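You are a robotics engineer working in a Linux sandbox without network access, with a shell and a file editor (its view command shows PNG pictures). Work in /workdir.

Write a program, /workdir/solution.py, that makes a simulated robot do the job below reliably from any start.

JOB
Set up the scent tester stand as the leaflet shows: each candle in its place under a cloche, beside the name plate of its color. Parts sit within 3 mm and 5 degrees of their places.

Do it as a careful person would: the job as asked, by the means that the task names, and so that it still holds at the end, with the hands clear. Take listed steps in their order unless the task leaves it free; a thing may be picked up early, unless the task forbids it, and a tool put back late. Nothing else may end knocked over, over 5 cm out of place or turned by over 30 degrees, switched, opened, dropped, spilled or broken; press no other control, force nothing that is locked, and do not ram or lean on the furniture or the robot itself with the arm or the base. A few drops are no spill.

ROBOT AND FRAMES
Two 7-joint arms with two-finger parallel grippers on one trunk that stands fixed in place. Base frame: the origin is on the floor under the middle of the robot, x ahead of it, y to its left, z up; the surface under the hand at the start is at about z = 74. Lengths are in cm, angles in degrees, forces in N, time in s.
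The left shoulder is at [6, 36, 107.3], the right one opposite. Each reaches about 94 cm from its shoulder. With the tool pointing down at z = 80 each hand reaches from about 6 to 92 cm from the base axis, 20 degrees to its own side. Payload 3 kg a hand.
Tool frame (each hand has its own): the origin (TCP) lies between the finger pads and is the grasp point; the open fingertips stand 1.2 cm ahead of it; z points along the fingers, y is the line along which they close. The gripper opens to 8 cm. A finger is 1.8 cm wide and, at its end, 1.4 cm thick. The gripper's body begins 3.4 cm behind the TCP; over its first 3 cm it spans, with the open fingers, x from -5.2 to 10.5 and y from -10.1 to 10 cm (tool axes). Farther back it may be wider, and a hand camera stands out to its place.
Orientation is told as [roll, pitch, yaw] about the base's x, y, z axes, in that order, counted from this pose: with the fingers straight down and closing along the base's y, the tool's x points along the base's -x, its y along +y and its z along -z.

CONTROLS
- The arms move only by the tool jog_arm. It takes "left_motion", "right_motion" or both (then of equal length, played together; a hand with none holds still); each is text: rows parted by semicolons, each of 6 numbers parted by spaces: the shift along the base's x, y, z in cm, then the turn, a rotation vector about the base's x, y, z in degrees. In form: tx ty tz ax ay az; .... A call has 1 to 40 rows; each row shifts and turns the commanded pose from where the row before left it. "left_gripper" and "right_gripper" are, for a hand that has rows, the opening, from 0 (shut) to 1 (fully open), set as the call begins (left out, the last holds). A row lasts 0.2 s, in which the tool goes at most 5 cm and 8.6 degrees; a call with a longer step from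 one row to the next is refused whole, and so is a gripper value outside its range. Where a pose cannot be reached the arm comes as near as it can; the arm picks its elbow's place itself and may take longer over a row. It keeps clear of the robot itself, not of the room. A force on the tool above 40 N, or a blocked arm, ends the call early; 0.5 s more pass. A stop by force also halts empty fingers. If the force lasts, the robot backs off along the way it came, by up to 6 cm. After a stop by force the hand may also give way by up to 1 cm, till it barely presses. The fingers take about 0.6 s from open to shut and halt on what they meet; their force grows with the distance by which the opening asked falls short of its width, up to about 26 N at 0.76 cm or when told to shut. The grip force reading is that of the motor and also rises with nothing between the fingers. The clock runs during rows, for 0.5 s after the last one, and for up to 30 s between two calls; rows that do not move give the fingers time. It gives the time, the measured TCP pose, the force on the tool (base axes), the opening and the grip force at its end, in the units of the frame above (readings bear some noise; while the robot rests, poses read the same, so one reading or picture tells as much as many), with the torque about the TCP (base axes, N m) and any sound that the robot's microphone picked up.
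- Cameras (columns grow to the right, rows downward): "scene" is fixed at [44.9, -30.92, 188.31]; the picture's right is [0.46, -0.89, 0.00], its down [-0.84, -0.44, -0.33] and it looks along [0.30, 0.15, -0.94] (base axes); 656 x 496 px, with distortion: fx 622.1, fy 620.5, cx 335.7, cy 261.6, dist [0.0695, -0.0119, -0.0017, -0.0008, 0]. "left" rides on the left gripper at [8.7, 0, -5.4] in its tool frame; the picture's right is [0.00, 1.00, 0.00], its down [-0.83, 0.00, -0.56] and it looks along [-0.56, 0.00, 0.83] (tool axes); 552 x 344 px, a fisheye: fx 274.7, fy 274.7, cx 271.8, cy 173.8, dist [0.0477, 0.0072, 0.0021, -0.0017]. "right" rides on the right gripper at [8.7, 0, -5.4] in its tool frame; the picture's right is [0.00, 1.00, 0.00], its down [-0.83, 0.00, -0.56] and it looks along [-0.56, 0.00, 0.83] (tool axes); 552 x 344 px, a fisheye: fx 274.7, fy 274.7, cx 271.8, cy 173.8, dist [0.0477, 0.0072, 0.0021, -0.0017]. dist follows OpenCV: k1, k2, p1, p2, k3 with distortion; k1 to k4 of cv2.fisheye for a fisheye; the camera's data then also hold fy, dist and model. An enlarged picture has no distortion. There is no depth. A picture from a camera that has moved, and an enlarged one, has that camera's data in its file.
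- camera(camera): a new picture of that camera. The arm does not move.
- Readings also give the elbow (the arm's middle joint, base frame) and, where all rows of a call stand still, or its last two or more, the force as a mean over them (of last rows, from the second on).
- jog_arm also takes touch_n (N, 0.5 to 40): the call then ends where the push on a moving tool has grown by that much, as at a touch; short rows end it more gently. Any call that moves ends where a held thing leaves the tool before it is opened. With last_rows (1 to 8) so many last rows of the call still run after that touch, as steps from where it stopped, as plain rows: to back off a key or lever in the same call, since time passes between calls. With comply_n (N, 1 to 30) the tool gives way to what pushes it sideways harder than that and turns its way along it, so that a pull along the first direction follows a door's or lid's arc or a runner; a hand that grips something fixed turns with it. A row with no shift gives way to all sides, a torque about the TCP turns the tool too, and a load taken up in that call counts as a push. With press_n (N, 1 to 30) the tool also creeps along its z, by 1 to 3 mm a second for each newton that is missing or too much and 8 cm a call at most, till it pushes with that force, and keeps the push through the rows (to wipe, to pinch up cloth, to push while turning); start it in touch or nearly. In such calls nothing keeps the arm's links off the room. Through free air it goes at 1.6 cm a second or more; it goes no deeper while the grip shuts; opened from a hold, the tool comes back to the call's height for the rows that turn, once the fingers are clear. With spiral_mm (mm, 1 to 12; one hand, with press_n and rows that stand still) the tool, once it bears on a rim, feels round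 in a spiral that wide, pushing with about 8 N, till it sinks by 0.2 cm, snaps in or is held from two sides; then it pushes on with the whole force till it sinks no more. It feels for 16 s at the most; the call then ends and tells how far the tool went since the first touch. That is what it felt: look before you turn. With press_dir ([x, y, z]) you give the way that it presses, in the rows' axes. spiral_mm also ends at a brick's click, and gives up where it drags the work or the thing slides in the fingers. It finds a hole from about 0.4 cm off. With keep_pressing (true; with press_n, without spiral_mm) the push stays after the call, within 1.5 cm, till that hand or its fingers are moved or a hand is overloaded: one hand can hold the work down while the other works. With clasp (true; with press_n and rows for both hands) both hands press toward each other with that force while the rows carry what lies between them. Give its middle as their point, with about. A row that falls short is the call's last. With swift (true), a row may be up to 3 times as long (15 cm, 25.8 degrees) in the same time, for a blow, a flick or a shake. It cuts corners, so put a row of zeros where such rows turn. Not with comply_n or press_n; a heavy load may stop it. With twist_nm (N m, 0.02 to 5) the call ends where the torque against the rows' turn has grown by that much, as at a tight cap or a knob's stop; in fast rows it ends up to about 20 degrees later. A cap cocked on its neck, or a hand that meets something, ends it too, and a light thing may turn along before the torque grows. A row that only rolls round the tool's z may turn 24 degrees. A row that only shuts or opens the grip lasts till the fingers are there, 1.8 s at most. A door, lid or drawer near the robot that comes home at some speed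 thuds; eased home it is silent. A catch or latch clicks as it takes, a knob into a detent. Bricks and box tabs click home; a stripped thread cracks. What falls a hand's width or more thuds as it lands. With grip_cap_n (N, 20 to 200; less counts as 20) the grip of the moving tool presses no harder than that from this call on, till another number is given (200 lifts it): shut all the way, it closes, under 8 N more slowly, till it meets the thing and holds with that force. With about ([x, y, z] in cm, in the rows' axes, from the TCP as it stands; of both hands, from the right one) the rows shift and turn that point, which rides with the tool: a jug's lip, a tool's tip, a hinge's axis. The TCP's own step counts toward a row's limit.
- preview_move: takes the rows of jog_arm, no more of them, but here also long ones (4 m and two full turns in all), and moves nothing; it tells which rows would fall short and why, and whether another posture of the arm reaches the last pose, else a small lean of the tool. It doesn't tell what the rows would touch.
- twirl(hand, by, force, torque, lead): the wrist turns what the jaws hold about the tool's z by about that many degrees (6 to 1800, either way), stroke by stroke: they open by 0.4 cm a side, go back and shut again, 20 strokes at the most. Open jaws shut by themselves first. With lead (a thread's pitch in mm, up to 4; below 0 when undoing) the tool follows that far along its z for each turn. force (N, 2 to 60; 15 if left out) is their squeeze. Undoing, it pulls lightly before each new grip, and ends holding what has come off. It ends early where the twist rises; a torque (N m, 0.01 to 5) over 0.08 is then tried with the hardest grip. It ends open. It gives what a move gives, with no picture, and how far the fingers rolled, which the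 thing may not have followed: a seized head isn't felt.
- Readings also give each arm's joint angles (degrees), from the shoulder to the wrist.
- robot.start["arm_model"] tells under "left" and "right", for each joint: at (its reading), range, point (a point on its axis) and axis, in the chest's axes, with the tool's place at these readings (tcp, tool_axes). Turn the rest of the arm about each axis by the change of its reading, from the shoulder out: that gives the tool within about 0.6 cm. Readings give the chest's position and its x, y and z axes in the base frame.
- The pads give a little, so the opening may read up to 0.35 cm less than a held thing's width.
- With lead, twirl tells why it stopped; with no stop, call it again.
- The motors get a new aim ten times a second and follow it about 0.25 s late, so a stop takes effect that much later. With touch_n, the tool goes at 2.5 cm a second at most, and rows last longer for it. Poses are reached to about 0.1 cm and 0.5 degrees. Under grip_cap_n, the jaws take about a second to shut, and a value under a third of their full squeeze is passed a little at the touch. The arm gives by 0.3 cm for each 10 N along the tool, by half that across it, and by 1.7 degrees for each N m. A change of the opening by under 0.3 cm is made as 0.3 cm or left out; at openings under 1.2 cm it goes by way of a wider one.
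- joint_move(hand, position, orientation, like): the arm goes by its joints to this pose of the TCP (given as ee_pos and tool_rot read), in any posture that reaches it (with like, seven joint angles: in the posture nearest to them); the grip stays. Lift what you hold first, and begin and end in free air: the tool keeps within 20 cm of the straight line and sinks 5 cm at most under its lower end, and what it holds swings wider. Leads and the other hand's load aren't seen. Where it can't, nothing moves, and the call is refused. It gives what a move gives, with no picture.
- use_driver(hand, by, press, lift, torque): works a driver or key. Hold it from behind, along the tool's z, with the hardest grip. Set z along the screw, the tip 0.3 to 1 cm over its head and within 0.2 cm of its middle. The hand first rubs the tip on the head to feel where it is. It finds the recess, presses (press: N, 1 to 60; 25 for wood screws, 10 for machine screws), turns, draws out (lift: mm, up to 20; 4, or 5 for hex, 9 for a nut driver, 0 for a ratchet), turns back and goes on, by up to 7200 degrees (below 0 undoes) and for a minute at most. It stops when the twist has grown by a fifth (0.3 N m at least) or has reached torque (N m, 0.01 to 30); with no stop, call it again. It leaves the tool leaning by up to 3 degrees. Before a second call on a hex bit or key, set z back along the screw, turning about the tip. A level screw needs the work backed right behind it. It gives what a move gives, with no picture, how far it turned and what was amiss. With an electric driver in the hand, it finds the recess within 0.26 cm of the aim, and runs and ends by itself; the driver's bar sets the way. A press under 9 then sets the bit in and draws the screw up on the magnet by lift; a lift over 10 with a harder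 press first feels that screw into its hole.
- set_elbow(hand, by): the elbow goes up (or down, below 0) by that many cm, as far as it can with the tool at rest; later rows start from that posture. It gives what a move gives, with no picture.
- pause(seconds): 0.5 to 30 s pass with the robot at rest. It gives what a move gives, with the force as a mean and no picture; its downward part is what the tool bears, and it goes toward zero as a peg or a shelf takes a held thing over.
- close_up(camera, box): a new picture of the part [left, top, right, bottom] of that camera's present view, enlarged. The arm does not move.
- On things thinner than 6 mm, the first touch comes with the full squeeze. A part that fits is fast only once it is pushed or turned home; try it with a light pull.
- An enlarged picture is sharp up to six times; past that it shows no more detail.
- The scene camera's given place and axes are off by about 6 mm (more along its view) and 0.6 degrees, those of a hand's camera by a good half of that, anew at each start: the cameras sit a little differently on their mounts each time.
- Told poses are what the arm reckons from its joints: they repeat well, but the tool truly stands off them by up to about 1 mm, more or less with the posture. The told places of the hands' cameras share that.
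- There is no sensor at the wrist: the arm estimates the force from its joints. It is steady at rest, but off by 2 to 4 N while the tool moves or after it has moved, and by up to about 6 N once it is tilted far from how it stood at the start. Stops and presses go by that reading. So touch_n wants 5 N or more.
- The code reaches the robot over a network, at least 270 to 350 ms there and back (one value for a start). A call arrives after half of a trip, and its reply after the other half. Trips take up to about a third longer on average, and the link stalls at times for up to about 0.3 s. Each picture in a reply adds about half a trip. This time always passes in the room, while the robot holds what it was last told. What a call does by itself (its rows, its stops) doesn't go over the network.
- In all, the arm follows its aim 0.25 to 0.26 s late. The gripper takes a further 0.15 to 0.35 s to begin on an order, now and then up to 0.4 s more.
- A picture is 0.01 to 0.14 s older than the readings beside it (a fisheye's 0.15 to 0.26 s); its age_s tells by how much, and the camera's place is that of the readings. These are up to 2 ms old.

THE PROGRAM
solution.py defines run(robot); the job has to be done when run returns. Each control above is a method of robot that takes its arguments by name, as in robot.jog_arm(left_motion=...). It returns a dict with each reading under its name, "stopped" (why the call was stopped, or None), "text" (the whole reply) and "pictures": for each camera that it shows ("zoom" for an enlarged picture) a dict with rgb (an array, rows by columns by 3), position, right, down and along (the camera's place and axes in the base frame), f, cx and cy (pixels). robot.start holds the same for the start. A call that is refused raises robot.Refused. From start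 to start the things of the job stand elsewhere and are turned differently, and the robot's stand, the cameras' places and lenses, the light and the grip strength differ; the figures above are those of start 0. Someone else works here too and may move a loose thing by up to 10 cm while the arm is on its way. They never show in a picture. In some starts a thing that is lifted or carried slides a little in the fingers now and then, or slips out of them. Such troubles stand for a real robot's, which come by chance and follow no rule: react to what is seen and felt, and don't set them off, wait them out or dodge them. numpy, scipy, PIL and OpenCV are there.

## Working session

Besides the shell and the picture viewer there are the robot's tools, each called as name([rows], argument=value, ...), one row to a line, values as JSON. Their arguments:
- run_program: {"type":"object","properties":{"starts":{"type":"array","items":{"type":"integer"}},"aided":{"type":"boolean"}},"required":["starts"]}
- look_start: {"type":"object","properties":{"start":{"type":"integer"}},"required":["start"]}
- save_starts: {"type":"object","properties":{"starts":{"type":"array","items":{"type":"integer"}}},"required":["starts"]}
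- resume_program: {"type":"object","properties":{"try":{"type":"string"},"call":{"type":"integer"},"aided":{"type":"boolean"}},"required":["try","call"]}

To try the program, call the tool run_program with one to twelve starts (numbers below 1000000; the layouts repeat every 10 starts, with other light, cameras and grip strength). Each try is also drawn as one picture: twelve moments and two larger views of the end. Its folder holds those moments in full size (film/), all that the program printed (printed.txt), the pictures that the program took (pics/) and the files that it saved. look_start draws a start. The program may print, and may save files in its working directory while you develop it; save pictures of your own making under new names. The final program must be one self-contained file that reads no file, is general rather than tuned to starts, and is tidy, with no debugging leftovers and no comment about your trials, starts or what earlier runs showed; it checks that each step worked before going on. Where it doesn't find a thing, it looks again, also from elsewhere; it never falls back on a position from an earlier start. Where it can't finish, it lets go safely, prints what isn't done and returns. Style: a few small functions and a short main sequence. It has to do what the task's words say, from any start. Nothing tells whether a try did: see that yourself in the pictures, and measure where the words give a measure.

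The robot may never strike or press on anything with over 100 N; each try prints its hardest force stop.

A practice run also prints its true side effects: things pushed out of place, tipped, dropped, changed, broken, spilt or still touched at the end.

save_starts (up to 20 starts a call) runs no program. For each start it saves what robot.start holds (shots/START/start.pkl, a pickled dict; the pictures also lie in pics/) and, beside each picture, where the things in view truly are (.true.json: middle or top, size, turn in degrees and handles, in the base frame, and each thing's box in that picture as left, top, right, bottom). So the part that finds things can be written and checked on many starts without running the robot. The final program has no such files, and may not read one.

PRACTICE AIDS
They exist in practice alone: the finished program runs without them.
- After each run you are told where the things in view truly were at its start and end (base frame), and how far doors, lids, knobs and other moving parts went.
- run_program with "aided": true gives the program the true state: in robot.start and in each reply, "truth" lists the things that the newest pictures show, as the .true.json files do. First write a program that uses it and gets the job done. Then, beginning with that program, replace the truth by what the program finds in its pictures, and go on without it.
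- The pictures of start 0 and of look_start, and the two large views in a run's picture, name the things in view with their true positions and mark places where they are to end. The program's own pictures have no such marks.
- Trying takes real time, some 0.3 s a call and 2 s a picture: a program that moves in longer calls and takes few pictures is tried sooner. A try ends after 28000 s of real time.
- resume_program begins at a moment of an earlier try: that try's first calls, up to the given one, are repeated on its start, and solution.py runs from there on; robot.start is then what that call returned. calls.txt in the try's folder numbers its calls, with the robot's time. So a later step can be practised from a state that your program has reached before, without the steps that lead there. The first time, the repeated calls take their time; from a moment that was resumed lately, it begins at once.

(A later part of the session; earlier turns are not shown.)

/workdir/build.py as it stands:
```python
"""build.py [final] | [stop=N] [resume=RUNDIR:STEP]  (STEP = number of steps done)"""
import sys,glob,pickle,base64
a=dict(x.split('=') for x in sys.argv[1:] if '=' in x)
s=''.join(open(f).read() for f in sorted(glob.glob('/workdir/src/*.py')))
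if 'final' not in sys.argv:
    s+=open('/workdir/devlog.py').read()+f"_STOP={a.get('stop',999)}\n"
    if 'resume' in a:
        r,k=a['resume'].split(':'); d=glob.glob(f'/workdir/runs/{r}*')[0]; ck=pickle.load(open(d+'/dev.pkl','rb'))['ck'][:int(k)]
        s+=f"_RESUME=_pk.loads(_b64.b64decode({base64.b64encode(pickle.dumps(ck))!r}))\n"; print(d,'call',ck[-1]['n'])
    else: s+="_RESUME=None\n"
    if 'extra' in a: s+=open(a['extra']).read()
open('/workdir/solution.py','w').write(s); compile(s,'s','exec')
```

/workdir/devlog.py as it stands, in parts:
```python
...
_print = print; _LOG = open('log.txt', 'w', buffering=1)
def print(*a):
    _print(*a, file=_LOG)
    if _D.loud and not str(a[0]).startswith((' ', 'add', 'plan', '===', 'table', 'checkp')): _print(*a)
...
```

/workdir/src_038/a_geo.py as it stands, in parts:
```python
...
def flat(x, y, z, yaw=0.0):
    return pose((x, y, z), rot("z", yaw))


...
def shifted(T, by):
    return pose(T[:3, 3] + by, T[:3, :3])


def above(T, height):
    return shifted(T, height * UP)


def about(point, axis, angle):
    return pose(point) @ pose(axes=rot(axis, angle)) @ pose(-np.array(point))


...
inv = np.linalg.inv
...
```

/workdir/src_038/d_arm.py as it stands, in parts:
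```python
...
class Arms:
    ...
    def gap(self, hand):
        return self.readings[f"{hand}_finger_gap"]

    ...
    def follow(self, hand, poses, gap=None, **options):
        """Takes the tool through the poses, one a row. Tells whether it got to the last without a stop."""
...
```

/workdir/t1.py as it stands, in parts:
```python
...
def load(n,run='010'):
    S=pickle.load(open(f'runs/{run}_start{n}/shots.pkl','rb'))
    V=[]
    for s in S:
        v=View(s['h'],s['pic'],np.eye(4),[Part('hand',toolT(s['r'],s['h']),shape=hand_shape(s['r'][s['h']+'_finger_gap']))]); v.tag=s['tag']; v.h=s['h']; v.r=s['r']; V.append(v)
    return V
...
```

```bash
cd /workdir; ls runs | tail -5; ls runs/041*/ runs/041*/film; cat runs/040*/printed.txt | cut -c1-220; cat runs/041*/printed.txt | cut -c1-220; grep -h -A8 "jog r" runs/038*/log.txt | head -0; for d in runs/036_* runs/038_*; do echo $d; awk '/=== step 2 /{f=1} /=== step 3 /{f=0} f' $d/log.txt | grep -E "jog r|measure header" | head -6 | cut -c1-150; done | head -120
```

```text
038_start248
038_start249
039_start249
040_start249
041_start249
runs/041_start249/:
calls.txt
film
film.png
log.txt
pics
printed.txt
solution.py

runs/041_start249/film:
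00_207s.png
01_207s.png
02_207s.png
03_213s.png
04_213s.png
05_213s.png
06_213s.png
07_213s.png
08_213s.png
09_214s.png
10_214s.png
11_214s.png
start [90.67, -26.33, 77.67] [-11.1, -1.1, 5.0] 1.17 17.2 None ([90.8, -14.0, 76.9], -90.0, 4, [74.6, 79.2])
5 [90.54, -26.64, 77.74] [-14.3, 1.1, 1.7] 1.03 19.6 None ([90.7, -14.5, 79.3], -90.0, 12, [74.6, 83.9])
7 [90.53, -26.64, 77.74] [-5.9, 3.0, -8.7] 1.03 19.0 None ([90.7, -14.5, 79.3], -90.0, 12, [74.6, 84.0])
9 [90.37, -26.61, 78.83] [-11.4, 2.2, -4.0] 0.97 15.8 None ([90.7, -14.4, 79.9], -91.0, 14, [75.4, 84.4])
11 [90.41, -26.7, 79.43] [0.1, 0.8, 0.6] 0.59 21.8 None ([91.0, -14.5, 80.2], -91.0, 23, [76.2, 84.1])
12 [89.9, -26.75, 80.21] [0.0, 0.1, -0.7] 0.59 21.9 None ([90.5, -14.5, 81.0], -91.0, 23, [77.0, 84.9])
14 [89.11, -26.67, 81.81] [1.0, 0.6, -1.8] 0.59 22.2 None ([89.7, -14.5, 82.6], -91.0, 23, [78.6, 86.5])
14 [89.14, -26.74, 81.8] [-0.7, 1.6, 0.4] 0.09 0.0 stopped in row 14 (right hand): the held ([87.1, -14.3, 75.2], -90.0, 113, [74.0, 76.4])
runs/036_start230
    #51 jog r [90.55, -26.07, 77.72] F [-9.1, -2.0, 3.6] gap 1.01 15.6
    #52 jog r [90.56, -26.07, 77.72] F [-12.7, -0.7, 4.3] gap 1.01 15.4
    #53 jog r [90.64, -26.08, 77.74] F [-15.2, -0.8, 5.6] gap 1.06 17.0
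    #54 jog r [90.68, -26.08, 77.74] F [-16.9, -1.3, 5.0] gap 1.08 18.1
    #55 jog r [89.34, -26.44, 81.92] F [1.7, 0.0, 0.2] gap 0.6 15.8
  #57 f49 measure header at [ 91.4  -14.65  84.3   20.64  -2.53 -94.86] moved [  0.8   -0.74  -2.59 -11.81   0.81  -4.33] sh 0.82 gap 0.6 dT=[-0.3  -0
runs/036_start231
    #64 jog r [90.53, -20.99, 77.75] F [-11.1, 0.9, 5.5] gap 1.15 19.9
    #65 jog r [90.55, -20.99, 77.75] F [-18.6, 0.6, 6.3] gap 1.15 20.7
    #66 jog r [90.58, -21.04, 77.75] F [-22.1, -1.3, 6.4] gap 1.18 21.1
    #67 jog r [90.62, -21.04, 77.74] F [-23.3, -1.5, 6.6] gap 1.18 21.7
    #68 jog r [90.76, -21.01, 77.75] F [-23.1, -0.8, 7.3] gap 1.31 22.6
    #69 jog r [90.68, -21.51, 78.84] F [1.0, -1.1, 4.2] gap 0.86 4.9
runs/036_start232
    #64 jog r [90.5, -21.31, 77.7] F [-10.4, 0.3, 5.0] gap 1.15 17.0
    #65 jog r [90.52, -21.31, 77.7] F [-16.7, -2.1, 5.6] gap 1.15 19.0
    #66 jog r [90.57, -21.33, 77.7] F [-21.2, -3.7, 5.6] gap 1.15 19.9
    #67 jog r [90.64, -21.3, 77.71] F [-23.0, -2.0, 5.0] gap 1.23 21.1
    #68 jog r [89.36, -21.74, 81.95] F [1.3, 0.1, -0.8] gap 0.59 18.7
  #70 f52 measure header at [ 91.69  -9.87  84.69  24.74  -0.24 -94.42] moved [ 0.85 -0.59 -2.05 -8.62  0.63 -3.99] sh 0.75 gap 0.59 dT=[-0.17 -0.39  
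runs/036_start233
    #51 jog r [90.58, -26.36, 77.64] F [-15.9, -0.2, 3.7] gap 0.99 22.1
    #52 jog r [90.59, -26.35, 77.64] F [-18.5, -1.0, 4.6] gap 0.99 22.7
    #53 jog r [90.63, -26.34, 77.63] F [-18.4, 0.5, 5.5] gap 1.03 21.9
    #54 jog r [90.72, -26.36, 77.61] F [-19.7, -1.3, 4.3] gap 1.1 22.2
    #55 jog r [89.52, -26.75, 81.86] F [2.0, -0.3, 0.0] gap 0.61 21.7
  #57 f51 measure header at [ 90.9  -14.06  86.54  20.46   7.82 -90.75] moved [ 0.08  0.16 -0.2  -1.08  0.25 -0.41] sh 0.79 gap 0.61 dT=[-0.01  0.05  
runs/036_start234
    #65 jog r [90.72, -26.0, 77.72] F [-13.7, 0.1, 3.9] gap 1.13 17.3
    #66 jog r [89.17, -26.37, 81.94] F [0.4, 1.1, 0.2] gap 0.59 20.8
  #68 f53 measure header at [ 91.89 -14.98  82.78  21.68  -6.83 -96.7 ] moved [  1.45  -1.15  -4.01 -15.9    1.11  -6.26] sh 0.63 gap 0.59 dT=[-0.03 -
  #71 f54 measure header at [ 56.55 -14.42  79.15   0.    -6.13 -89.7 ] moved [ 0.04 -0.39 -0.67 -3.01 -0.01 -0.03] sh 0.63 gap 0.59 dT=[ 0.04 -0.57 -
    #73 jog r [56.47, -25.85, 80.67] F [-1.4, -1.2, -0.1] gap 0.59 20.8
runs/036_start235
    #51 jog r [90.57, -21.11, 77.84] F [-9.0, -1.7, 5.2] gap 1.18 15.5
    #52 jog r [90.59, -21.11, 77.84] F [-12.9, -1.7, 6.6] gap 1.18 15.5
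    #53 jog r [90.71, -21.1, 77.89] F [-16.2, -2.0, 7.5] gap 1.27 17.7
    #54 jog r [89.29, -21.54, 81.98] F [3.6, -0.4, 0.3] gap 0.59 22.0
  #56 f47 measure header at [ 91.91  -9.75  84.02  24.64  -2.87 -95.34] moved [  1.19  -0.72  -2.86 -11.65   0.8   -5.3 ] sh 0.79 gap 0.59 dT=[-0.23  
  #59 f48 measure header at [ 56.63  -9.23  79.72   0.03  -4.21 -90.04] moved [-0.03 -0.22 -0.23 -1.48 -0.    0.02] sh 0.78 gap 0.59 dT=[-0.07 -0.16  
runs/036_start236
    #78 jog r [90.73, -21.11, 77.83] F [-11.8, -1.3, 5.9] gap 1.33 17.2
    #79 jog r [89.21, -21.56, 81.93] F [0.3, -0.4, 0.8] gap 0.61 18.1
  #81 f60 measure header at [ 90.95  -9.21  86.39  25.19   6.15 -91.26] moved [ 0.34 -0.24 -0.61 -2.85  0.23 -1.44] sh 0.76 gap 0.61 dT=[0.06 0.09 0.0
  #84 f61 measure header at [ 56.77  -9.32  79.55  -0.23  -4.34 -90.5 ] moved [ 0.06 -0.17 -0.17 -1.14  0.03 -0.02] sh 0.78 gap 0.61 dT=[ 0.18 -0.05 -
    #86 jog r [56.4, -20.73, 78.66] F [0.5, 1.7, 1.3] gap 0.61 17.7
runs/036_start237
    #51 jog r [90.73, -31.17, 77.63] F [-10.4, -2.5, 2.4] gap 1.12 18.5
    #52 jog r [89.2, -31.54, 81.86] F [0.0, -0.5, -2.9] gap 0.61 16.9
  #54 f49 measure header at [ 91.   -19.31  85.21  19.81   1.64 -92.5 ] moved [ 0.68 -0.34 -1.59 -7.25  0.44 -2.67] sh 0.71 gap 0.61 dT=[-0.08  0.06  
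  #57 f50 measure header at [ 56.64 -18.91  79.52   0.04  -3.67 -90.89] moved [ 0.06  0.03 -0.16 -0.83  0.03 -0.03] sh 0.73 gap 0.61 dT=[0.14 0.14 0.3
    #59 jog r [56.23, -30.92, 78.44] F [1.5, -0.9, 1.3] gap 0.61 17.0
runs/036_start238
    #78 jog r [90.76, -31.17, 77.58] F [-10.3, -0.1, 2.5] gap 1.12 18.0
    #79 jog r [90.74, -31.52, 79.07] F [0.7, 0.9, -1.2] gap 0.59 30.8
  #81 f56 measure header at [ 92.5  -19.27  82.71  19.62   2.44 -92.8 ] moved [ 0.56 -0.3  -1.22 -6.46  0.46 -2.47] sh 0.72 gap 0.59 dT=[-0.08 -0.22  
  #84 f57 measure header at [ 56.66 -19.35  79.98   0.02  -2.58 -91.26] moved [0.08 0.02 0.28 0.44 0.03 0.01] sh 0.70 gap 0.59 dT=[ 0.17 -0.25  0.88] 
    #86 jog r [56.1, -31.26, 78.0] F [0.4, 0.8, 1.2] gap 0.59 21.5
runs/036_start239
    #64 jog r [90.62, -26.31, 77.75] F [-12.6, -0.2, 2.3] gap 1.01 22.3
    #65 jog r [90.63, -26.31, 77.75] F [-17.6, -0.7, 3.5] gap 1.01 22.2
    #66 jog r [90.67, -26.29, 77.73] F [-20.1, -0.1, 3.4] gap 1.03 22.0
    #67 jog r [90.76, -26.28, 77.78] F [-20.4, -2.0, 4.4] gap 1.13 22.4
    #68 jog r [89.51, -26.64, 82.06] F [-0.2, -0.2, 2.0] gap 0.6 22.1
  #70 f54 measure header at [ 90.48 -14.1   87.96  21.29  12.79 -89.19] moved [-0.39  0.05  0.91  3.49 -0.28  1.36] sh 0.68 gap 0.6 dT=[-0.35 -0.39  0
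runs/038_start240
    #51 jog r [90.62, -26.26, 77.71] F [-8.9, -0.9, -0.2] gap 1.1 16.1
    #52 jog r [90.65, -26.26, 77.71] F [-14.3, -0.9, 0.9] gap 1.1 16.4
    #53 jog r [90.74, -26.26, 77.72] F [-16.5, -2.2, 1.7] gap 1.14 18.1
    #54 jog r [89.38, -26.63, 81.97] F [0.5, -1.0, -2.4] gap 0.61 18.1
  #56 f49 measure header at [ 91.35 -14.54  82.79  21.34   0.25 -93.41] moved [ 0.72 -0.42 -2.11 -8.74  0.53 -3.28] sh 0.70 gap 0.61 dT=[-0.49 -0.1   
  #58 f50 measure header at [ 56.72 -14.07  79.06   0.2   -6.27 -91.05] moved [ 0.01 -0.26 -0.69 -3.41  0.07 -0.04] sh 0.71 gap 0.61 dT=[-0.09 -0.12  
runs/038_start241
    #64 jog r [90.48, -20.97, 77.73] F [-11.6, 0.5, 2.3] gap 1.17 17.6
    #65 jog r [90.52, -20.97, 77.73] F [-16.1, -0.5, 3.9] gap 1.17 18.0
    #66 jog r [90.53, -20.97, 77.73] F [-15.9, -1.0, 2.9] gap 1.17 18.2
    #67 jog r [90.62, -20.96, 77.73] F [-19.1, -0.5, 3.7] gap 1.23 19.0
    #68 jog r [90.65, -21.43, 79.41] F [1.0, 0.7, -0.6] gap 0.6 14.5
  #70 f52 measure header at [ 92.74  -9.23  80.41  24.91   1.37 -93.4 ] moved [ 0.72 -0.29 -2.   -7.82  0.51 -3.57] sh 0.59 gap 0.6 dT=[-0.33  0.38  0
runs/038_start242
    #64 jog r [90.77, -21.37, 77.87] F [-14.7, -2.9, 7.4] gap 1.27 18.2
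    #65 jog r [89.24, -21.78, 81.87] F [0.6, -0.1, 0.3] gap 0.61 18.2
  #67 f51 measure header at [ 91.44  -9.57  83.16  24.55   1.08 -93.92] moved [ 0.75 -0.32 -1.69 -7.61  0.54 -3.49] sh 0.76 gap 0.61 dT=[-0.52 -0.04  
  #69 f52 measure header at [ 56.64  -9.42  79.8    0.32  -3.88 -89.39] moved [ 0.04 -0.07 -0.13 -1.29 -0.08 -0.04] sh 0.82 gap 0.61 dT=[0.13 0.04 1.2
    #71 jog r [56.64, -21.42, 78.51] F [0.1, 0.1, 1.0] gap 0.61 18.5
runs/038_start243
    #51 jog r [90.64, -26.16, 77.66] F [-10.5, -0.7, 4.1] gap 1.13 17.6
    #52 jog r [89.19, -26.51, 81.89] F [2.9, -0.2, 1.8] gap 0.6 22.4
  #54 f51 measure header at [ 90.79 -13.99  83.9   22.08   4.84 -91.69] moved [ 0.36 -0.01 -0.77 -3.76  0.18 -1.57] sh 0.82 gap 0.6 dT=[ 0.12  0.25 -0
  #56 f52 measure header at [ 56.7  -15.53  79.93   0.05  -3.05 -90.57] moved [ 0.04 -0.01  0.04 -0.18 -0.09 -0.03] sh 0.79 gap 0.6 dT=[ 0.1   0.19 -0
    #58 jog r [56.45, -27.68, 78.56] F [-1.1, -1.5, -0.2] gap 0.6 21.5
runs/038_start244
    #64 jog r [90.69, -26.24, 77.67] F [-12.3, 0.2, 4.1] gap 1.12 19.8
    #65 jog r [89.17, -26.57, 81.92] F [0.5, 1.0, 0.3] gap 0.59 20.1
  #67 f53 measure header at [ 91.14 -14.25  83.22  20.73   2.72 -92.99] moved [ 0.64 -0.18 -1.52 -6.37  0.46 -2.46] sh 0.72 gap 0.59 dT=[-0.08  0.09  
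  #69 f54 measure header at [ 56.68 -13.89  79.61   0.09  -3.31 -89.98] moved [-0.02  0.08 -0.14 -0.37 -0.    0.07] sh 0.75 gap 0.59 dT=[0.08 0.14 0.2
    #71 jog r [56.52, -26.11, 78.56] F [-2.2, 0.3, 7.5] gap 0.59 20.0
runs/038_start245
    #51 jog r [90.64, -21.3, 77.65] F [-12.6, 2.1, 4.1] gap 1.25 17.3
    #52 jog r [89.19, -21.68, 81.75] F [1.0, 0.3, 1.1] gap 0.61 17.0
  #54 f47 measure header at [ 91.3   -9.54  83.03  24.71   1.83 -93.24] moved [ 0.75 -0.32 -1.74 -6.96  0.49 -3.21] sh 0.73 gap 0.61 dT=[-0.36 -0.15  
  #56 f48 measure header at [ 56.54  -9.44  79.2   -0.1   -5.63 -90.12] moved [ 0.   -0.34 -0.57 -2.95  0.02  0.07] sh 0.77 gap 0.61 dT=[ 0.04 -0.42  
    #58 jog r [56.48, -20.95, 78.8] F [1.1, 0.0, 0.4] gap 0.61 16.8
runs/038_start246
    #77 jog r [90.52, -21.22, 77.76] F [-9.5, -0.5, 0.9] gap 1.15 15.5
    #78 jog r [90.52, -21.21, 77.75] F [-15.3, -0.7, 2.1] gap 1.15 20.5
    #79 jog r [90.54, -21.21, 77.75] F [-18.3, -1.2, 3.3] gap 1.12 20.9
    #80 jog r [90.62, -21.23, 77.74] F [-22.9, -0.7, 3.5] gap 1.18 21.7
    #81 jog r [90.75, -21.21, 77.79] F [-24.2, -0.7, 3.7] gap 1.27 21.9
    #82 jog r [89.42, -21.6, 81.96] F [-1.3, -0.2, -1.7] gap 0.59 20.1
runs/038_start247
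    #51 jog r [90.57, -31.01, 77.67] F [-10.4, -0.6, 0.3] gap 0.97 22.1
    #52 jog r [90.58, -31.01, 77.67] F [-14.1, -0.7, 2.3] gap 0.95 22.1
    #53 jog r [90.6, -31.01, 77.67] F [-19.2, -0.7, 1.9] gap 0.95 21.6
    #54 jog r [90.75, -31.0, 77.7] F [-20.4, -0.6, 3.1] gap 1.07 22.1
    #55 jog r [89.38, -31.33, 82.05] F [0.0, -0.9, -2.2] gap 0.6 22.7
  #57 f49 measure header at [ 90.35 -18.82  85.36  20.29  11.02 -89.45] moved [-0.3   0.01  0.52  1.92 -0.18  0.82] sh 0.67 gap 0.6 dT=[-0.05  0.26 -0
runs/038_start248
    #94 jog r [90.67, -31.22, 77.62] F [-12.6, 0.4, 7.1] gap 1.02 20.2
```

```bash
cd /workdir
cat > xh.py <<'E'

def run(robot):
    a = {'pictures': {'left': dict(position=[0,0,0], right=[1,0,0], down=[0,1,0], along=[0,0,1], rgb=np.zeros((9,9,3)))}}
    class R: start = {**robot.start, 'pictures': {'left': a['pictures']['left'], 'right': a['pictures']['left']}}; jog_arm = robot.jog_arm
    bench = Arms(R); hand = 'right'; H = flat(90.94, -14.15, 74.4, -90.26)
    def say(tag, pic=False):
        h = None
        if pic:
            r = robot.camera(camera='scene'); t = r['truth']; t = t['things'] if isinstance(t, dict) else t
            h = [x for x in t if 'header' in x['name']]
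        r = bench.readings; _print(tag, round(r['t'],1), r['right_ee_pos'], r['right_contact_force'], r['right_finger_gap'], r['right_gripper_force'], str(bench.readings['stopped'])[:40], h and (h[0]['centre'], h[0]['yaw'], h[0]['tilt'], h[0]['foot_top_z']))
    tool, corner = bench.tool(hand), (13.5, 0, 1.1)
    poses = [H @ about(corner, "y", angle) @ inv(H) @ tool for angle in np.linspace(0, 9, 6)[1:]]
    bench.follow(hand, poses); say('roll', 1)
    for k in range(8):
        T = bench.tool(hand)
        bench.follow(hand, [above(T, h) for h in (0.1, 0.2, 0.3)], press_n=6, press_dir=[1, 0, 0]); say(k, 1)
        if bench.gap(hand) < 0.66: break
    T = bench.tool(hand)
    bench.follow(hand, [shifted(T, np.array([-.4, 0, .8]) * k) for k in (1, 2, 3)]); say('out', 1)
E
python build.py extra=xh.py
```

```text
(no output)
```

resume_program(try="038_start249", call=64, aided=true)

```text
start 249: the program ran to its end; ended at 223 s after 12 calls; force stops 0; side effects: bar header is still touched; picture: runs/042_start249/film.png
truly, at the start (base frame, cm): walnut stand base middle [75.6, -14.5, 74.8], turned -88.0 degrees; stepped side middle [75.4, -49.3, 83.5], turned -90.0 degrees; stepped side middle [75.4, -55.7, 83.5], turned -90.0 degrees; tester tier middle [74.4, 20.2, 74.6], turned 0.0 degrees; tester tier middle [73.4, 32.5, 74.6], turned -175.0 degrees; header board middle [90.9, -14.0, 76.9], turned -90.0 degrees; purple tester candle middle [66.8, 12.5, 75.2], turned -75.0 degrees; glass cloche middle [59.5, -30.0, 77.2], turned 178.0 degrees; purple name plate middle [79.3, 5.5, 76.6], turned -90.0 degrees; green tester candle middle [60.5, 13.0, 75.2], turned -163.0 degrees; glass cloche middle [61.6, -38.9, 77.2], turned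 79.0 degrees; green name plate middle [84.5, 5.5, 76.6], turned -90.0 degrees; yellow tester candle middle [65.0, 6.2, 75.2], turned -101.0 degrees; glass cloche middle [75.1, -34.7, 77.2], turned -75.0 degrees; yellow name plate middle [79.3, 12.1, 76.6], turned -90.0 degrees; pink tester candle middle [71.3, 6.0, 75.2], turned -67.0 degrees
truly, at the end (base frame, cm): walnut stand base middle [66.8, -14.5, 74.8], turned -89.0 degrees; stepped side middle [75.4, -49.3, 83.5], turned -90.0 degrees; stepped side middle [75.4, -55.7, 83.5], turned -90.0 degrees; tester tier middle [74.4, 20.2, 74.6], turned 0.0 degrees; tester tier middle [73.4, 32.5, 74.6], turned -175.0 degrees; header board middle [91.4, -14.6, 78.7], turned -99.0 degrees; purple tester candle middle [66.8, 12.5, 75.2], turned -75.0 degrees; glass cloche middle [59.1, -48.7, 77.2], turned 164.0 degrees; purple name plate middle [79.3, 5.5, 76.6], turned -90.0 degrees; green tester candle middle [60.5, 13.0, 75.2], turned -163.0 degrees; glass cloche middle [61.6, -38.9, 77.2], turned 79.0 degrees; green name plate middle [84.5, 5.5, 76.6], turned -90.0 degrees; yellow tester candle middle [65.0, 6.2, 75.2], turned -101.0 degrees; glass cloche middle [75.1, -34.7, 77.2], turned -75.0 degrees; yellow name plate middle [79.3, 12.1, 76.6], turned -90.0 degrees; pink tester candle middle [71.3, 6.0, 75.2], turned -67.0 degrees
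roll 211.2 [90.54, -26.64, 77.76] [-13.6, -0.9, 3.4] 1.06 19.2 None ([90.7, -14.5, 79.1], -90.0, 11, [74.6, 83.6])
0 213.1 [90.52, -26.64, 77.76] [-7.8, 0.4, -1.4] 1.06 19.3 None ([90.7, -14.5, 79.1], -90.0, 11, [74.6, 83.6])
1 215.0 [90.5, -26.61, 78.03] [-10.6, 0.5, -4.5] 1.03 17.7 None ([90.7, -14.4, 78.9], -90.0, 10, [74.9, 83.0])
2 217.4 [90.34, -26.61, 78.33] [-11.8, 0.8, -4.7] 0.9 16.8 None ([90.5, -14.3, 79.0], -90.0, 13, [75.2, 82.8])
3 220.1 [90.6, -26.73, 79.24] [2.8, -0.2, 2.4] 0.62 19.8 None ([92.5, -14.4, 77.7], -97.0, 23, [74.3, 81.1])
out 222.0 [89.27, -26.71, 81.43] [1.3, 0.5, -1.5] 0.59 20.3 None ([91.4, -14.6, 78.7], -99.0, 25, [74.0, 83.3])
```

```bash
cd /workdir; cat > xh.py <<'E'

def run(robot):
    a = {'pictures': {'left': dict(position=[0,0,0], right=[1,0,0], down=[0,1,0], along=[0,0,1], rgb=np.zeros((9,9,3)))}}
    class R: start = {**robot.start, 'pictures': {'left': a['pictures']['left'], 'right': a['pictures']['left']}}; jog_arm = robot.jog_arm
    bench = Arms(R); hand = 'right'; H = flat(90.94, -14.15, 74.4, -90.26)
    def say(tag, pic=False):
        h = None
        if pic:
            r = robot.camera(camera='scene'); t = r['truth']; t = t['things'] if isinstance(t, dict) else t
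            h = [x for x in t if 'header' in x['name']]
        r = bench.readings; _print(tag, round(r['t'],1), r['right_ee_pos'], r['right_contact_force'], r['right_finger_gap'], r['right_gripper_force'], str(bench.readings['stopped'])[:40], h and (h[0]['centre'], h[0]['yaw'], h[0]['tilt'], h[0]['foot_top_z']))
    tool, corner = bench.tool(hand), (13.5, 0, 1.1)
    poses = [H @ about(corner, "y", angle) @ inv(H) @ tool for angle in np.linspace(0, 9, 6)[1:]]
    for back, up in [(0, 0.4)] * 2 + [(0.2, 0.13)] * 10 + [(0.2, 0.4)] * 2:
        poses.append(shifted(poses[-1], H[:3, :3] @ [0, -back, up]))
    bench.follow(hand, poses); say('out', 1)
E
python build.py extra=xh.py
```

```text
(no output)
```

resume_program(try="038_start249", call=64, aided=true)

```text
start 249: the program ran to its end; ended at 214 s after 2 calls; force stops 0; side effects: none; picture: runs/043_start249/film.png
truly, at the start (base frame, cm): walnut stand base middle [75.6, -14.5, 74.8], turned -88.0 degrees; stepped side middle [75.4, -49.3, 83.5], turned -90.0 degrees; stepped side middle [75.4, -55.7, 83.5], turned -90.0 degrees; tester tier middle [74.4, 20.2, 74.6], turned 0.0 degrees; tester tier middle [73.4, 32.5, 74.6], turned -175.0 degrees; header board middle [90.9, -14.0, 76.9], turned -90.0 degrees; purple tester candle middle [66.8, 12.5, 75.2], turned -75.0 degrees; glass cloche middle [59.5, -30.0, 77.2], turned 178.0 degrees; purple name plate middle [79.3, 5.5, 76.6], turned -90.0 degrees; green tester candle middle [60.5, 13.0, 75.2], turned -163.0 degrees; glass cloche middle [61.6, -38.9, 77.2], turned 79.0 degrees; green name plate middle [84.5, 5.5, 76.6], turned -90.0 degrees; yellow tester candle middle [65.0, 6.2, 75.2], turned -101.0 degrees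; glass cloche middle [75.1, -34.7, 77.2], turned -75.0 degrees; yellow name plate middle [79.3, 12.1, 76.6], turned -90.0 degrees; pink tester candle middle [71.3, 6.0, 75.2], turned -67.0 degrees
truly, at the end (base frame, cm): walnut stand base middle [66.8, -14.5, 74.8], turned -89.0 degrees; stepped side middle [75.4, -49.3, 83.5], turned -90.0 degrees; stepped side middle [75.4, -55.7, 83.5], turned -90.0 degrees; tester tier middle [74.4, 20.2, 74.6], turned 0.0 degrees; tester tier middle [73.4, 32.5, 74.6], turned -175.0 degrees; header board middle [90.9, -14.1, 76.9], turned -90.0 degrees; purple tester candle middle [66.8, 12.5, 75.2], turned -75.0 degrees; glass cloche middle [59.1, -48.7, 77.2], turned 164.0 degrees; purple name plate middle [79.3, 5.5, 76.6], turned -90.0 degrees; green tester candle middle [60.5, 13.0, 75.2], turned -163.0 degrees; glass cloche middle [61.6, -38.9, 77.2], turned 79.0 degrees; green name plate middle [84.5, 5.5, 76.6], turned -90.0 degrees; yellow tester candle middle [65.0, 6.2, 75.2], turned -101.0 degrees; glass cloche middle [75.1, -34.7, 77.2], turned -75.0 degrees; yellow name plate middle [79.3, 12.1, 76.6], turned -90.0 degrees; pink tester candle middle [71.3, 6.0, 75.2], turned -67.0 degrees
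out 213.6 [88.95, -26.71, 79.98] [1.6, 2.5, 1.2] 0.0 34.1 stopped in row 18 (right hand): the held ([90.9, -14.1, 76.9], -90.0, 0, [74.6, 79.2])
```

```bash
cd /workdir; ls runs | tail -3; cat runs/043_start249/calls.txt | tail -3 | cut -c1-600; ls runs/043_start249/film
```

```text
041_start249
042_start249
043_start249
64 209.4 s jog_arm
65 213.6 s jog_arm
66 213.9 s camera
00_207s.png
01_207s.png
02_207s.png
03_214s.png
04_214s.png
05_214s.png
06_214s.png
07_214s.png
08_214s.png
09_214s.png
10_214s.png
11_214s.png
```

View /workdir/runs/043_start249/film.png

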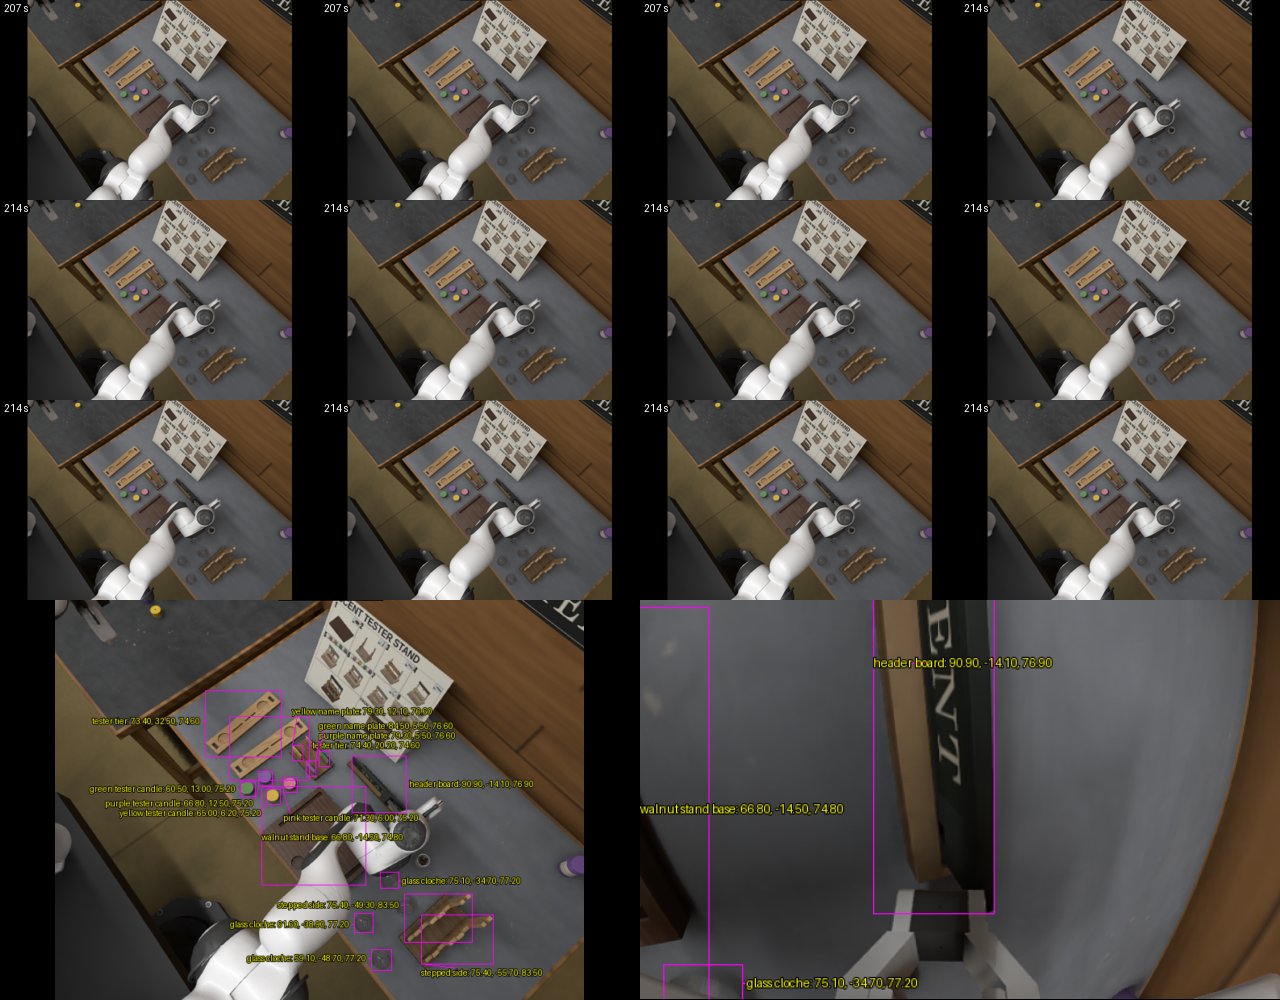

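```bash
cd /workdir; cat > t19.py <<'E'
import sys,glob,pickle
exec(open('dv.py').read().split('def ')[0])
for d in sorted(sum((glob.glob(f'runs/{r}_*') for r in sys.argv[1:]),[])):
    F=pickle.load(open(d+'/dev.pkl','rb'))['fits']
    for f in F:
        if f['parts'][0][0]=='header' and len(f['freedoms'][0])==3 and len(f['views'])==1 and f['parts'][0][2][2,3]>78 and f['parts'][0][2][0,3]>85:
            tool=f['freedoms'][0][2]; H=f['after'][0]; G=inv(H)@tool
            print(d[5:], 'tcp in header',G[:3,3].round(2),'roll',round(np.degrees(np.arctan2(G[0,2],-G[2,2])),1), round(f['share'][0],2)); break
E
head -20 dv.py; python t19.py 036 038
```

```text
"""dev helpers"""
import pickle, json, glob, time, sys
import numpy as np, cv2
for f in sorted(glob.glob('/workdir/src/*.py')): exec(compile(open(f).read(),f,'exec'),globals())
import vt
np.set_printoptions(precision=3,suppress=True,linewidth=160)
def draw(view,parts,others=(),k=2,gain=1.5,box=None):
    im=np.clip(cv2.resize(view.lens['rgb'][:,:,::-1],None,fx=k,fy=k,interpolation=cv2.INTER_CUBIC)*float(gain),0,255).astype(np.uint8)
    S=Solids([*parts,*others,*view.screens])
    for p in parts:
        pc=outline(p,view.T[:3,3])
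        if not len(pc): continue
        pc=pc[~S.hide(view.T[:3,3],pc.mean(1))]
        pc=np.stack([pc[:,0]*.8+pc[:,1]*.2,pc[:,0]*.2+pc[:,1]*.8],1)
        for a,b in np.clip((view.project(pc)+.5)*k-.5,-9999,9999):
            cv2.line(im,tuple((a*16).astype(int)),tuple((b*16).astype(int)),(255,255,0),1,cv2.LINE_AA,4)
    if box: im=im[box[1]*k:box[3]*k,box[0]*k:box[2]*k]
    return im
def truth(n): return json.load(open(glob.glob(f'/workdir/shots/{n%10}/pics/*scene.true.json')[0]))
def tp(T): return np.r_[T[:3,3],Rotation.from_matrix(T[:3,:3]).as_euler('xyz',degrees=True)]
036_start230 tcp in header [12.07  0.09  3.31] roll -12.6 0.82
036_start231 tcp in header [12.22 -0.01  3.42] roll -1.6 0.8
036_start232 tcp in header [12.07  0.05  3.47] roll -9.5 0.75
036_start233 tcp in header [12.4   0.01  3.28] roll -1.2 0.79
036_start234 tcp in header [12.15  0.04  3.95] roll -17.1 0.63
036_start235 tcp in header [12.16  0.06  3.66] roll -12.8 0.79
036_start236 tcp in header [12.06 -0.05  3.29] roll -3.2 0.76
036_start237 tcp in header [12.18 -0.1   3.35] roll -7.7 0.71
036_start238 tcp in header [12.19 -0.1   3.14] roll -6.9 0.72
036_start239 tcp in header [12.21  0.04  3.14] roll 3.8 0.68
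038_start240 tcp in header [12.19  0.04  3.51] roll -9.4 0.7
038_start241 tcp in header [12.26  0.16  3.55] roll -8.6 0.59
038_start242 tcp in header [12.25  0.01  3.34] roll -8.4 0.76
038_start243 tcp in header [12.34 -0.03  3.27] roll -4.1 0.82
038_start244 tcp in header [12.28 -0.06  3.46] roll -6.8 0.72
038_start245 tcp in header [12.2   0.03  3.54] roll -7.7 0.73
038_start246 tcp in header [12.1   0.11  3.96] roll -12.1 0.68
038_start247 tcp in header [12.18  0.08  3.17] roll 2.1 0.67
038_start248 tcp in header [12.4   0.02  3.25] roll -1.4 0.75
038_start249 tcp in header [12.24  0.07  3.33] roll -2.5 0.26
```

```bash
cd /workdir
awk '/=== step 2 /{f=1} f' runs/038_start249/log.txt | grep -v "^     #\|^      err" | cut -c1-210 | head -70
```

```text
=== step 2 put_aside header call 59 t=193 cpu=144
plan header ->[ 56.65 -14.56  75.44] right cost 3.74 (0.0, 0.6, 12.2, 0.0, 2.1, 0.0, 0.0) tool0 [ 91.03 -26.23  77.69  21.97   0.01 -90.09] tool1 [ 56.76 -26.76  78.74  -0.01  -0.01 -89.47] 0.0s
  #61 f50 refit header at [ 90.94 -14.15  74.4   -0.03   0.01 -90.26] moved [-0.02 -0.12 -0.17] sh 0.56 dT=[ 0.04 -0.15 -0.2 ] dyaw=-0.3 tilt=0
  #61 f51 refit cup at [ 85.58 -37.03  73.88  -0.02  -0.02 -89.42] moved [-0.27  0.03  0.21] sh 0.56
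  #61 f52 refit cloche at [ 74.98 -34.86  73.86   0.     0.04 -90.06] moved [-0.15 -0.17  0.34] sh 0.55 dT=[-0.12 -0.16 -0.09] dyaw=0.0 tilt=0
    #64 jog r [90.67, -26.34, 77.66] F [-11.1, -1.1, 5.0] gap 1.17 16.8
    #65 jog r [89.14, -26.74, 81.78] F [-0.7, 1.6, 0.4] gap 0.09 0.1
   #65 STOP stopped in row 14 (right hand): the held thing left the tool; the commanded pose is now th [89.14, -26.74, 81.78] [-0.7, 1.6, 0.4]
Trying again: the header is not in the fingers.
  #103 f58 refit cloche at [ 75.11 -34.7   73.85   0.01   0.04 -90.65] moved [-0.01 -0.02 -0.25] sh 0.44 dT=[ 0.01 -0.   -0.1 ] dyaw=0.0 tilt=0
  #103 FOUND header [ 88.54 -14.3   74.42   0.06  -0.   -90.06] [0.36, 0.25, 0.49, 0.3, 0.51] dT=[1.43 0.   1.52] dyaw=-0.1 tilt=113
plan header ->[ 56.65 -14.56  75.44] right cost 1.46 (0.0, 0.6, 12.2, 0.0, 2.1, 0.0, 0.0) tool0 [ 88.64 -26.5   77.72  12.06  -0.   -90.06] tool1 [ 56.76 -26.76  78.74  -0.01  -0.01 -89.47] 0.0s
  #105 f59 refit header at [ 89.19 -13.86  74.42   0.07  -0.   -88.31] moved [0.65 0.44 1.75] sh 0.37 dT=[2.08 0.44 1.52] dyaw=1.7 tilt=113
Trying again: the header is not where it was.
  #142 f65 refit cup at [ 85.75 -36.92  73.87  -0.01  -0.01 -89.57] moved [-0.11  0.14  0.06] sh 0.60
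  #142 f66 refit cloche at [ 75.09 -34.69  73.84   0.02   0.04 -90.73] moved [-0.03 -0.01 -0.33] sh 0.43 dT=[-0.01  0.   -0.11] dyaw=0.0 tilt=0
  #142 FOUND header [ 88.35 -14.36  74.42   0.06  -0.01 -90.02] [0.38, 0.27, 0.48, 0.3, 0.48] dT=[ 1.25 -0.06  1.52] dyaw=-0.0 tilt=113
plan header ->[ 56.65 -14.56  75.44] right cost 1.46 (0.0, 0.6, 12.2, 0.0, 2.1, 0.0, 0.0) tool0 [ 88.46 -26.56  77.72  12.06  -0.01 -90.02] tool1 [ 56.76 -26.76  78.74  -0.01  -0.01 -89.47] 0.0s
  #144 f67 refit header at [ 88.84 -14.01  74.42   0.06  -0.01 -86.92] moved [0.49 0.35 3.1 ] sh 0.32 dT=[1.74 0.29 1.52] dyaw=3.1 tilt=113
Trying again: the header is not where it was.
  #181 f73 refit cup at [ 85.7  -36.89  73.87  -0.01  -0.01 -89.52] moved [-0.15  0.17  0.12] sh 0.60
  #181 f74 refit cloche at [ 75.1  -34.66  73.84   0.02   0.03 -90.58] moved [-0.02  0.02 -0.18] sh 0.45 dT=[-0.    0.04 -0.11] dyaw=0.0 tilt=0
  #181 FOUND header [ 90.35 -15.02  73.61   5.04  -0.59 -90.35] [0.35, 0.26, 0.49, 0.29, 0.49] dT=[ 3.05 -0.7   0.7 ] dyaw=-0.4 tilt=113
plan header ->[ 56.65 -14.56  75.44] right cost 2.36 (0.0, 0.6, 12.2, 0.0, 2.1, 0.0, 0.0) tool0 [ 90.11 -27.18  77.03  18.04  -0.6  -90.26] tool1 [ 56.76 -26.76  78.74  -0.01  -0.01 -89.47] 0.0s
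  #183 f75 refit header at [ 91.02 -15.18  73.61   5.04  -0.59 -90.21] moved [ 0.66 -0.16  0.14] sh 0.42 dT=[ 3.72 -0.86  0.7 ] dyaw=-0.2 tilt=113
  #183 f76 refit cup at [ 85.59 -37.06  73.87  -0.02  -0.01 -89.35] moved [-0.27 -0.    0.28] sh 0.57
  #183 f77 refit cloche at [ 74.97 -34.89  73.86   0.     0.04 -90.18] moved [-0.15 -0.2   0.23] sh 0.57 dT=[-0.13 -0.19 -0.09] dyaw=0.0 tilt=0
  #183 f78 refit cloche at [ 73.29 -43.07  73.86  -0.03   0.04 -89.27] moved [-0.08 -0.2   0.13] sh 0.51 dT=[-1.81 -8.37 -0.09] dyaw=0.0 tilt=0
    #186 jog r [90.38, -27.31, 77.43] F [-0.5, 0.8, 3.8] gap 0.2 0.5
   #186 STOP stopped in row 1 (right hand): the force on the tool passed its limit at 61 N (the reading [90.38, -27.31, 77.43] [-0.5, 0.8, 3.8]
    #187 jog r [90.4, -27.29, 77.44] F [-2.2, -0.8, 3.9] gap 0.22 0.9
    #188 jog r [90.53, -27.24, 77.44] F [-3.4, -0.1, 4.3] gap 0.22 0.5
    #189 jog r [90.65, -27.2, 77.46] F [-3.3, 0.7, 3.7] gap 0.22 0.7
    #190 jog r [90.79, -27.23, 77.44] F [-4.5, 0.0, 4.3] gap 0.22 0.4
    #191 jog r [88.66, -27.67, 81.31] F [0.7, -0.1, -0.5] gap 0.2 0.1
  #193 f80 measure header at [ 89.81 -15.15  83.58  17.66  10.43 -88.16] moved [ 0.41  0.   -0.47  2.03 -0.01  0.63] sh 0.47 gap 0.2 dT=[ 2.22 -1.27 11.44] dyaw=1.8 tilt=90
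   way header foot z [10 10 10  9  9  9  9  9  9] 0.2s
  #195 f81 measure header at [ 56.73 -14.92  78.73   0.27  -6.95 -89.65] moved [ 0.05 -0.4  -1.07 -3.97 -0.03 -0.05] sh 0.36 gap 0.2
    #197 jog r [56.52, -26.36, 79.28] F [2.5, 0.4, 1.6] gap 0.2 0.0
=== step 3 install side call 199 t=589 cpu=194
plan side ->[68.84 -2.45 74.33] right cost 2.44 (90.0, 0.9, 0.0, 0.3, 7.0, 0.7, 0.0) tool0 [ 75.66 -49.35  82.75  -0.   -17.99  -0.13] tool1 [ 69.14  -2.45  82.75  -0.01 -17.99   0.53] 0.0s
  #201 f82 refit side at [ 75.36 -49.31  74.33  -0.01  -0.01 -90.1 ] moved [-0.    0.04  0.03] sh 0.73 dT=[-0.04 -0.01 -0.17] dyaw=-0.1 tilt=0
  #201 f83 refit cup at [ 85.69 -36.85  73.87  -0.02   0.   -89.54] moved [-0.17  0.21  0.1 ] sh 0.49
  #201 f84 refit cloche at [ 75.2  -34.66  73.84   0.     0.02 -90.8 ] moved [ 0.08  0.02 -0.4 ] sh 0.49 dT=[ 0.1   0.03 -0.11] dyaw=0.0 tilt=0
  #201 f85 refit cloche at [ 73.37 -42.87  73.87  -0.04  -0.01 -88.85] moved [-0.01 -0.    0.55] sh 0.63 dT=[-1.73 -8.17 -0.08] dyaw=0.0 tilt=0
    #203 jog r [75.67, -49.32, 82.78] F [0.1, -0.3, 0.6] gap 2.0 0.0
    #204 jog r [75.66, -49.32, 82.78] F [-0.1, -0.4, 0.6] gap 0.9 31.9
  #206 f86 measure side at [ 75.44 -49.28  78.38   0.08   0.04 -90.21] moved [ 0.09  0.05  0.12  0.04  0.02 -0.21] sh 0.71 gap 0.9 dT=[ 0.03  0.01 -0.02] dyaw=-0.2 tilt=0
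   way side foot z [ 7 10 10 10 10  4  4  4  4  4  4  4] 0.6s
  view side left eye [13. 20. 18.] [  77.    8.   95.   -0.  -40. -120.]
  #210 f87 measure side at [ 68.7   -2.39  77.99  -0.15   0.19 -89.2 ] moved [-0.09 -0.    0.01  0.14  0.13  0.1 ] sh 0.71 0.76 gap 0.9 dT=[-0.08  0.08 -0.01] dyaw=-0.2 tilt=0
    #211 jog r [69.09, -2.51, 84.25] F [-0.5, -0.9, 1.4] gap 0.9 30.6
  #213 f88 measure side at [ 68.78  -2.48  75.96  -0.13   0.24 -89.19] moved [-0.01 -0.02  0.01  0.06 -0.02  0.01] sh 0.74 0.79 gap 0.9 dT=[-0.1  -0.01 -0.04] dyaw=-0.2 tilt=0
    #215 jog r [69.23, -2.41, 82.77] F [-1.3, -1.7, 5.7] gap 0.9 31.0
  #217 f89 measure side at [ 68.92  -2.48  74.47   0.08  -0.41 -89.64] moved [-0.01 -0.01 -0.01  0.01 -0.1   0.07] sh 0.73 0.77 gap 0.9 dT=[-0.09 -0.01 -0.03] dyaw=0.4 tilt=0
  #221 f90 measure side at [ 68.93  -2.53  74.48   0.05  -0.28 -89.87] moved [ 0.07 -0.03  0.05 -0.27 -0.06 -0.37] sh 0.73 0.72 gap 2.0 dT=[-0.08  0.01 -0.02] dyaw=0.1 tilt=0
=== step 4 install side call 221 t=662 cpu=196
plan side ->[ 69.1  -26.53  74.42] right cost 2.39 (90.0, 0.9, 0.0, 0.3, 7.0, 0.7, 0.0) tool0 [ 75.7  -55.72  82.75  -0.05 -18.     0.14] tool1 [ 69.4  -26.52  82.84  -0.01 -17.99   0.51] 0.0s
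  #224 f91 refit side at [ 75.44 -55.72  74.33   0.    -0.06 -90.1 ] moved [ 0.04  0.01 -0.23] sh 0.75 dT=[ 0.04 -0.01 -0.17] dyaw=-0.1 tilt=0
  #224 f92 refit cup at [ 85.77 -36.77  73.87  -0.02  -0.01 -89.42] moved [-0.09  0.28  0.21] sh 0.48
  #224 f93 refit cloche at [ 75.25 -34.67  73.82   0.03   0.05 -90.41] moved [ 0.13  0.01 -0.01] sh 0.44 dT=[ 0.15  0.02 -0.13] dyaw=0.0 tilt=0
  #224 f94 refit cloche at [ 73.58 -42.78  73.84  -0.04   0.04 -90.12] moved [ 0.21  0.09 -0.72] sh 0.50 dT=[-1.52 -8.08 -0.11] dyaw=0.0 tilt=0
    #226 jog r [75.76, -55.71, 82.73] F [-0.6, 0.5, 0.7] gap 2.0 0.1
    #227 jog r [75.76, -55.7, 82.74] F [-0.5, 0.6, 0.8] gap 0.9 30.5
  #229 f95 measure side at [ 75.38 -55.69  78.45   0.46   0.   -89.95] moved [-0.09  0.04  0.15  0.1  -0.16 -0.12] sh 0.73 gap 0.9 dT=[ 0.01  0.11 -0.05] dyaw=0.0 tilt=0
   way side foot z [ 5  5  6 10 10 10  8  4  4] 0.4s
  view side left eye [ 7. 29. 22.] [  74.   -7.   98.    0.  -40. -100.]
  #233 f96 measure side at [ 69.03 -26.59  78.05  -0.81  -0.12 -89.6 ] moved [-0.09 -0.06  0.01 -0.03  0.67 -0.02] sh 0.70 0.74 gap 0.9 dT=[-0.04  0.02 -0.05] dyaw=0.4 tilt=1
    #234 jog r [69.45, -26.42, 84.29] F [-0.7, -0.2, 0.5] gap 0.9 30.7
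  #236 f97 measure side at [ 69.01 -26.38  76.04   0.12   0.1  -89.48] moved [-0.04  0.05  0.01  0.12 -0.22  0.19] sh 0.71 0.73 gap 0.9 dT=[-0.    0.    0.04] dyaw=0.5 tilt=0
```

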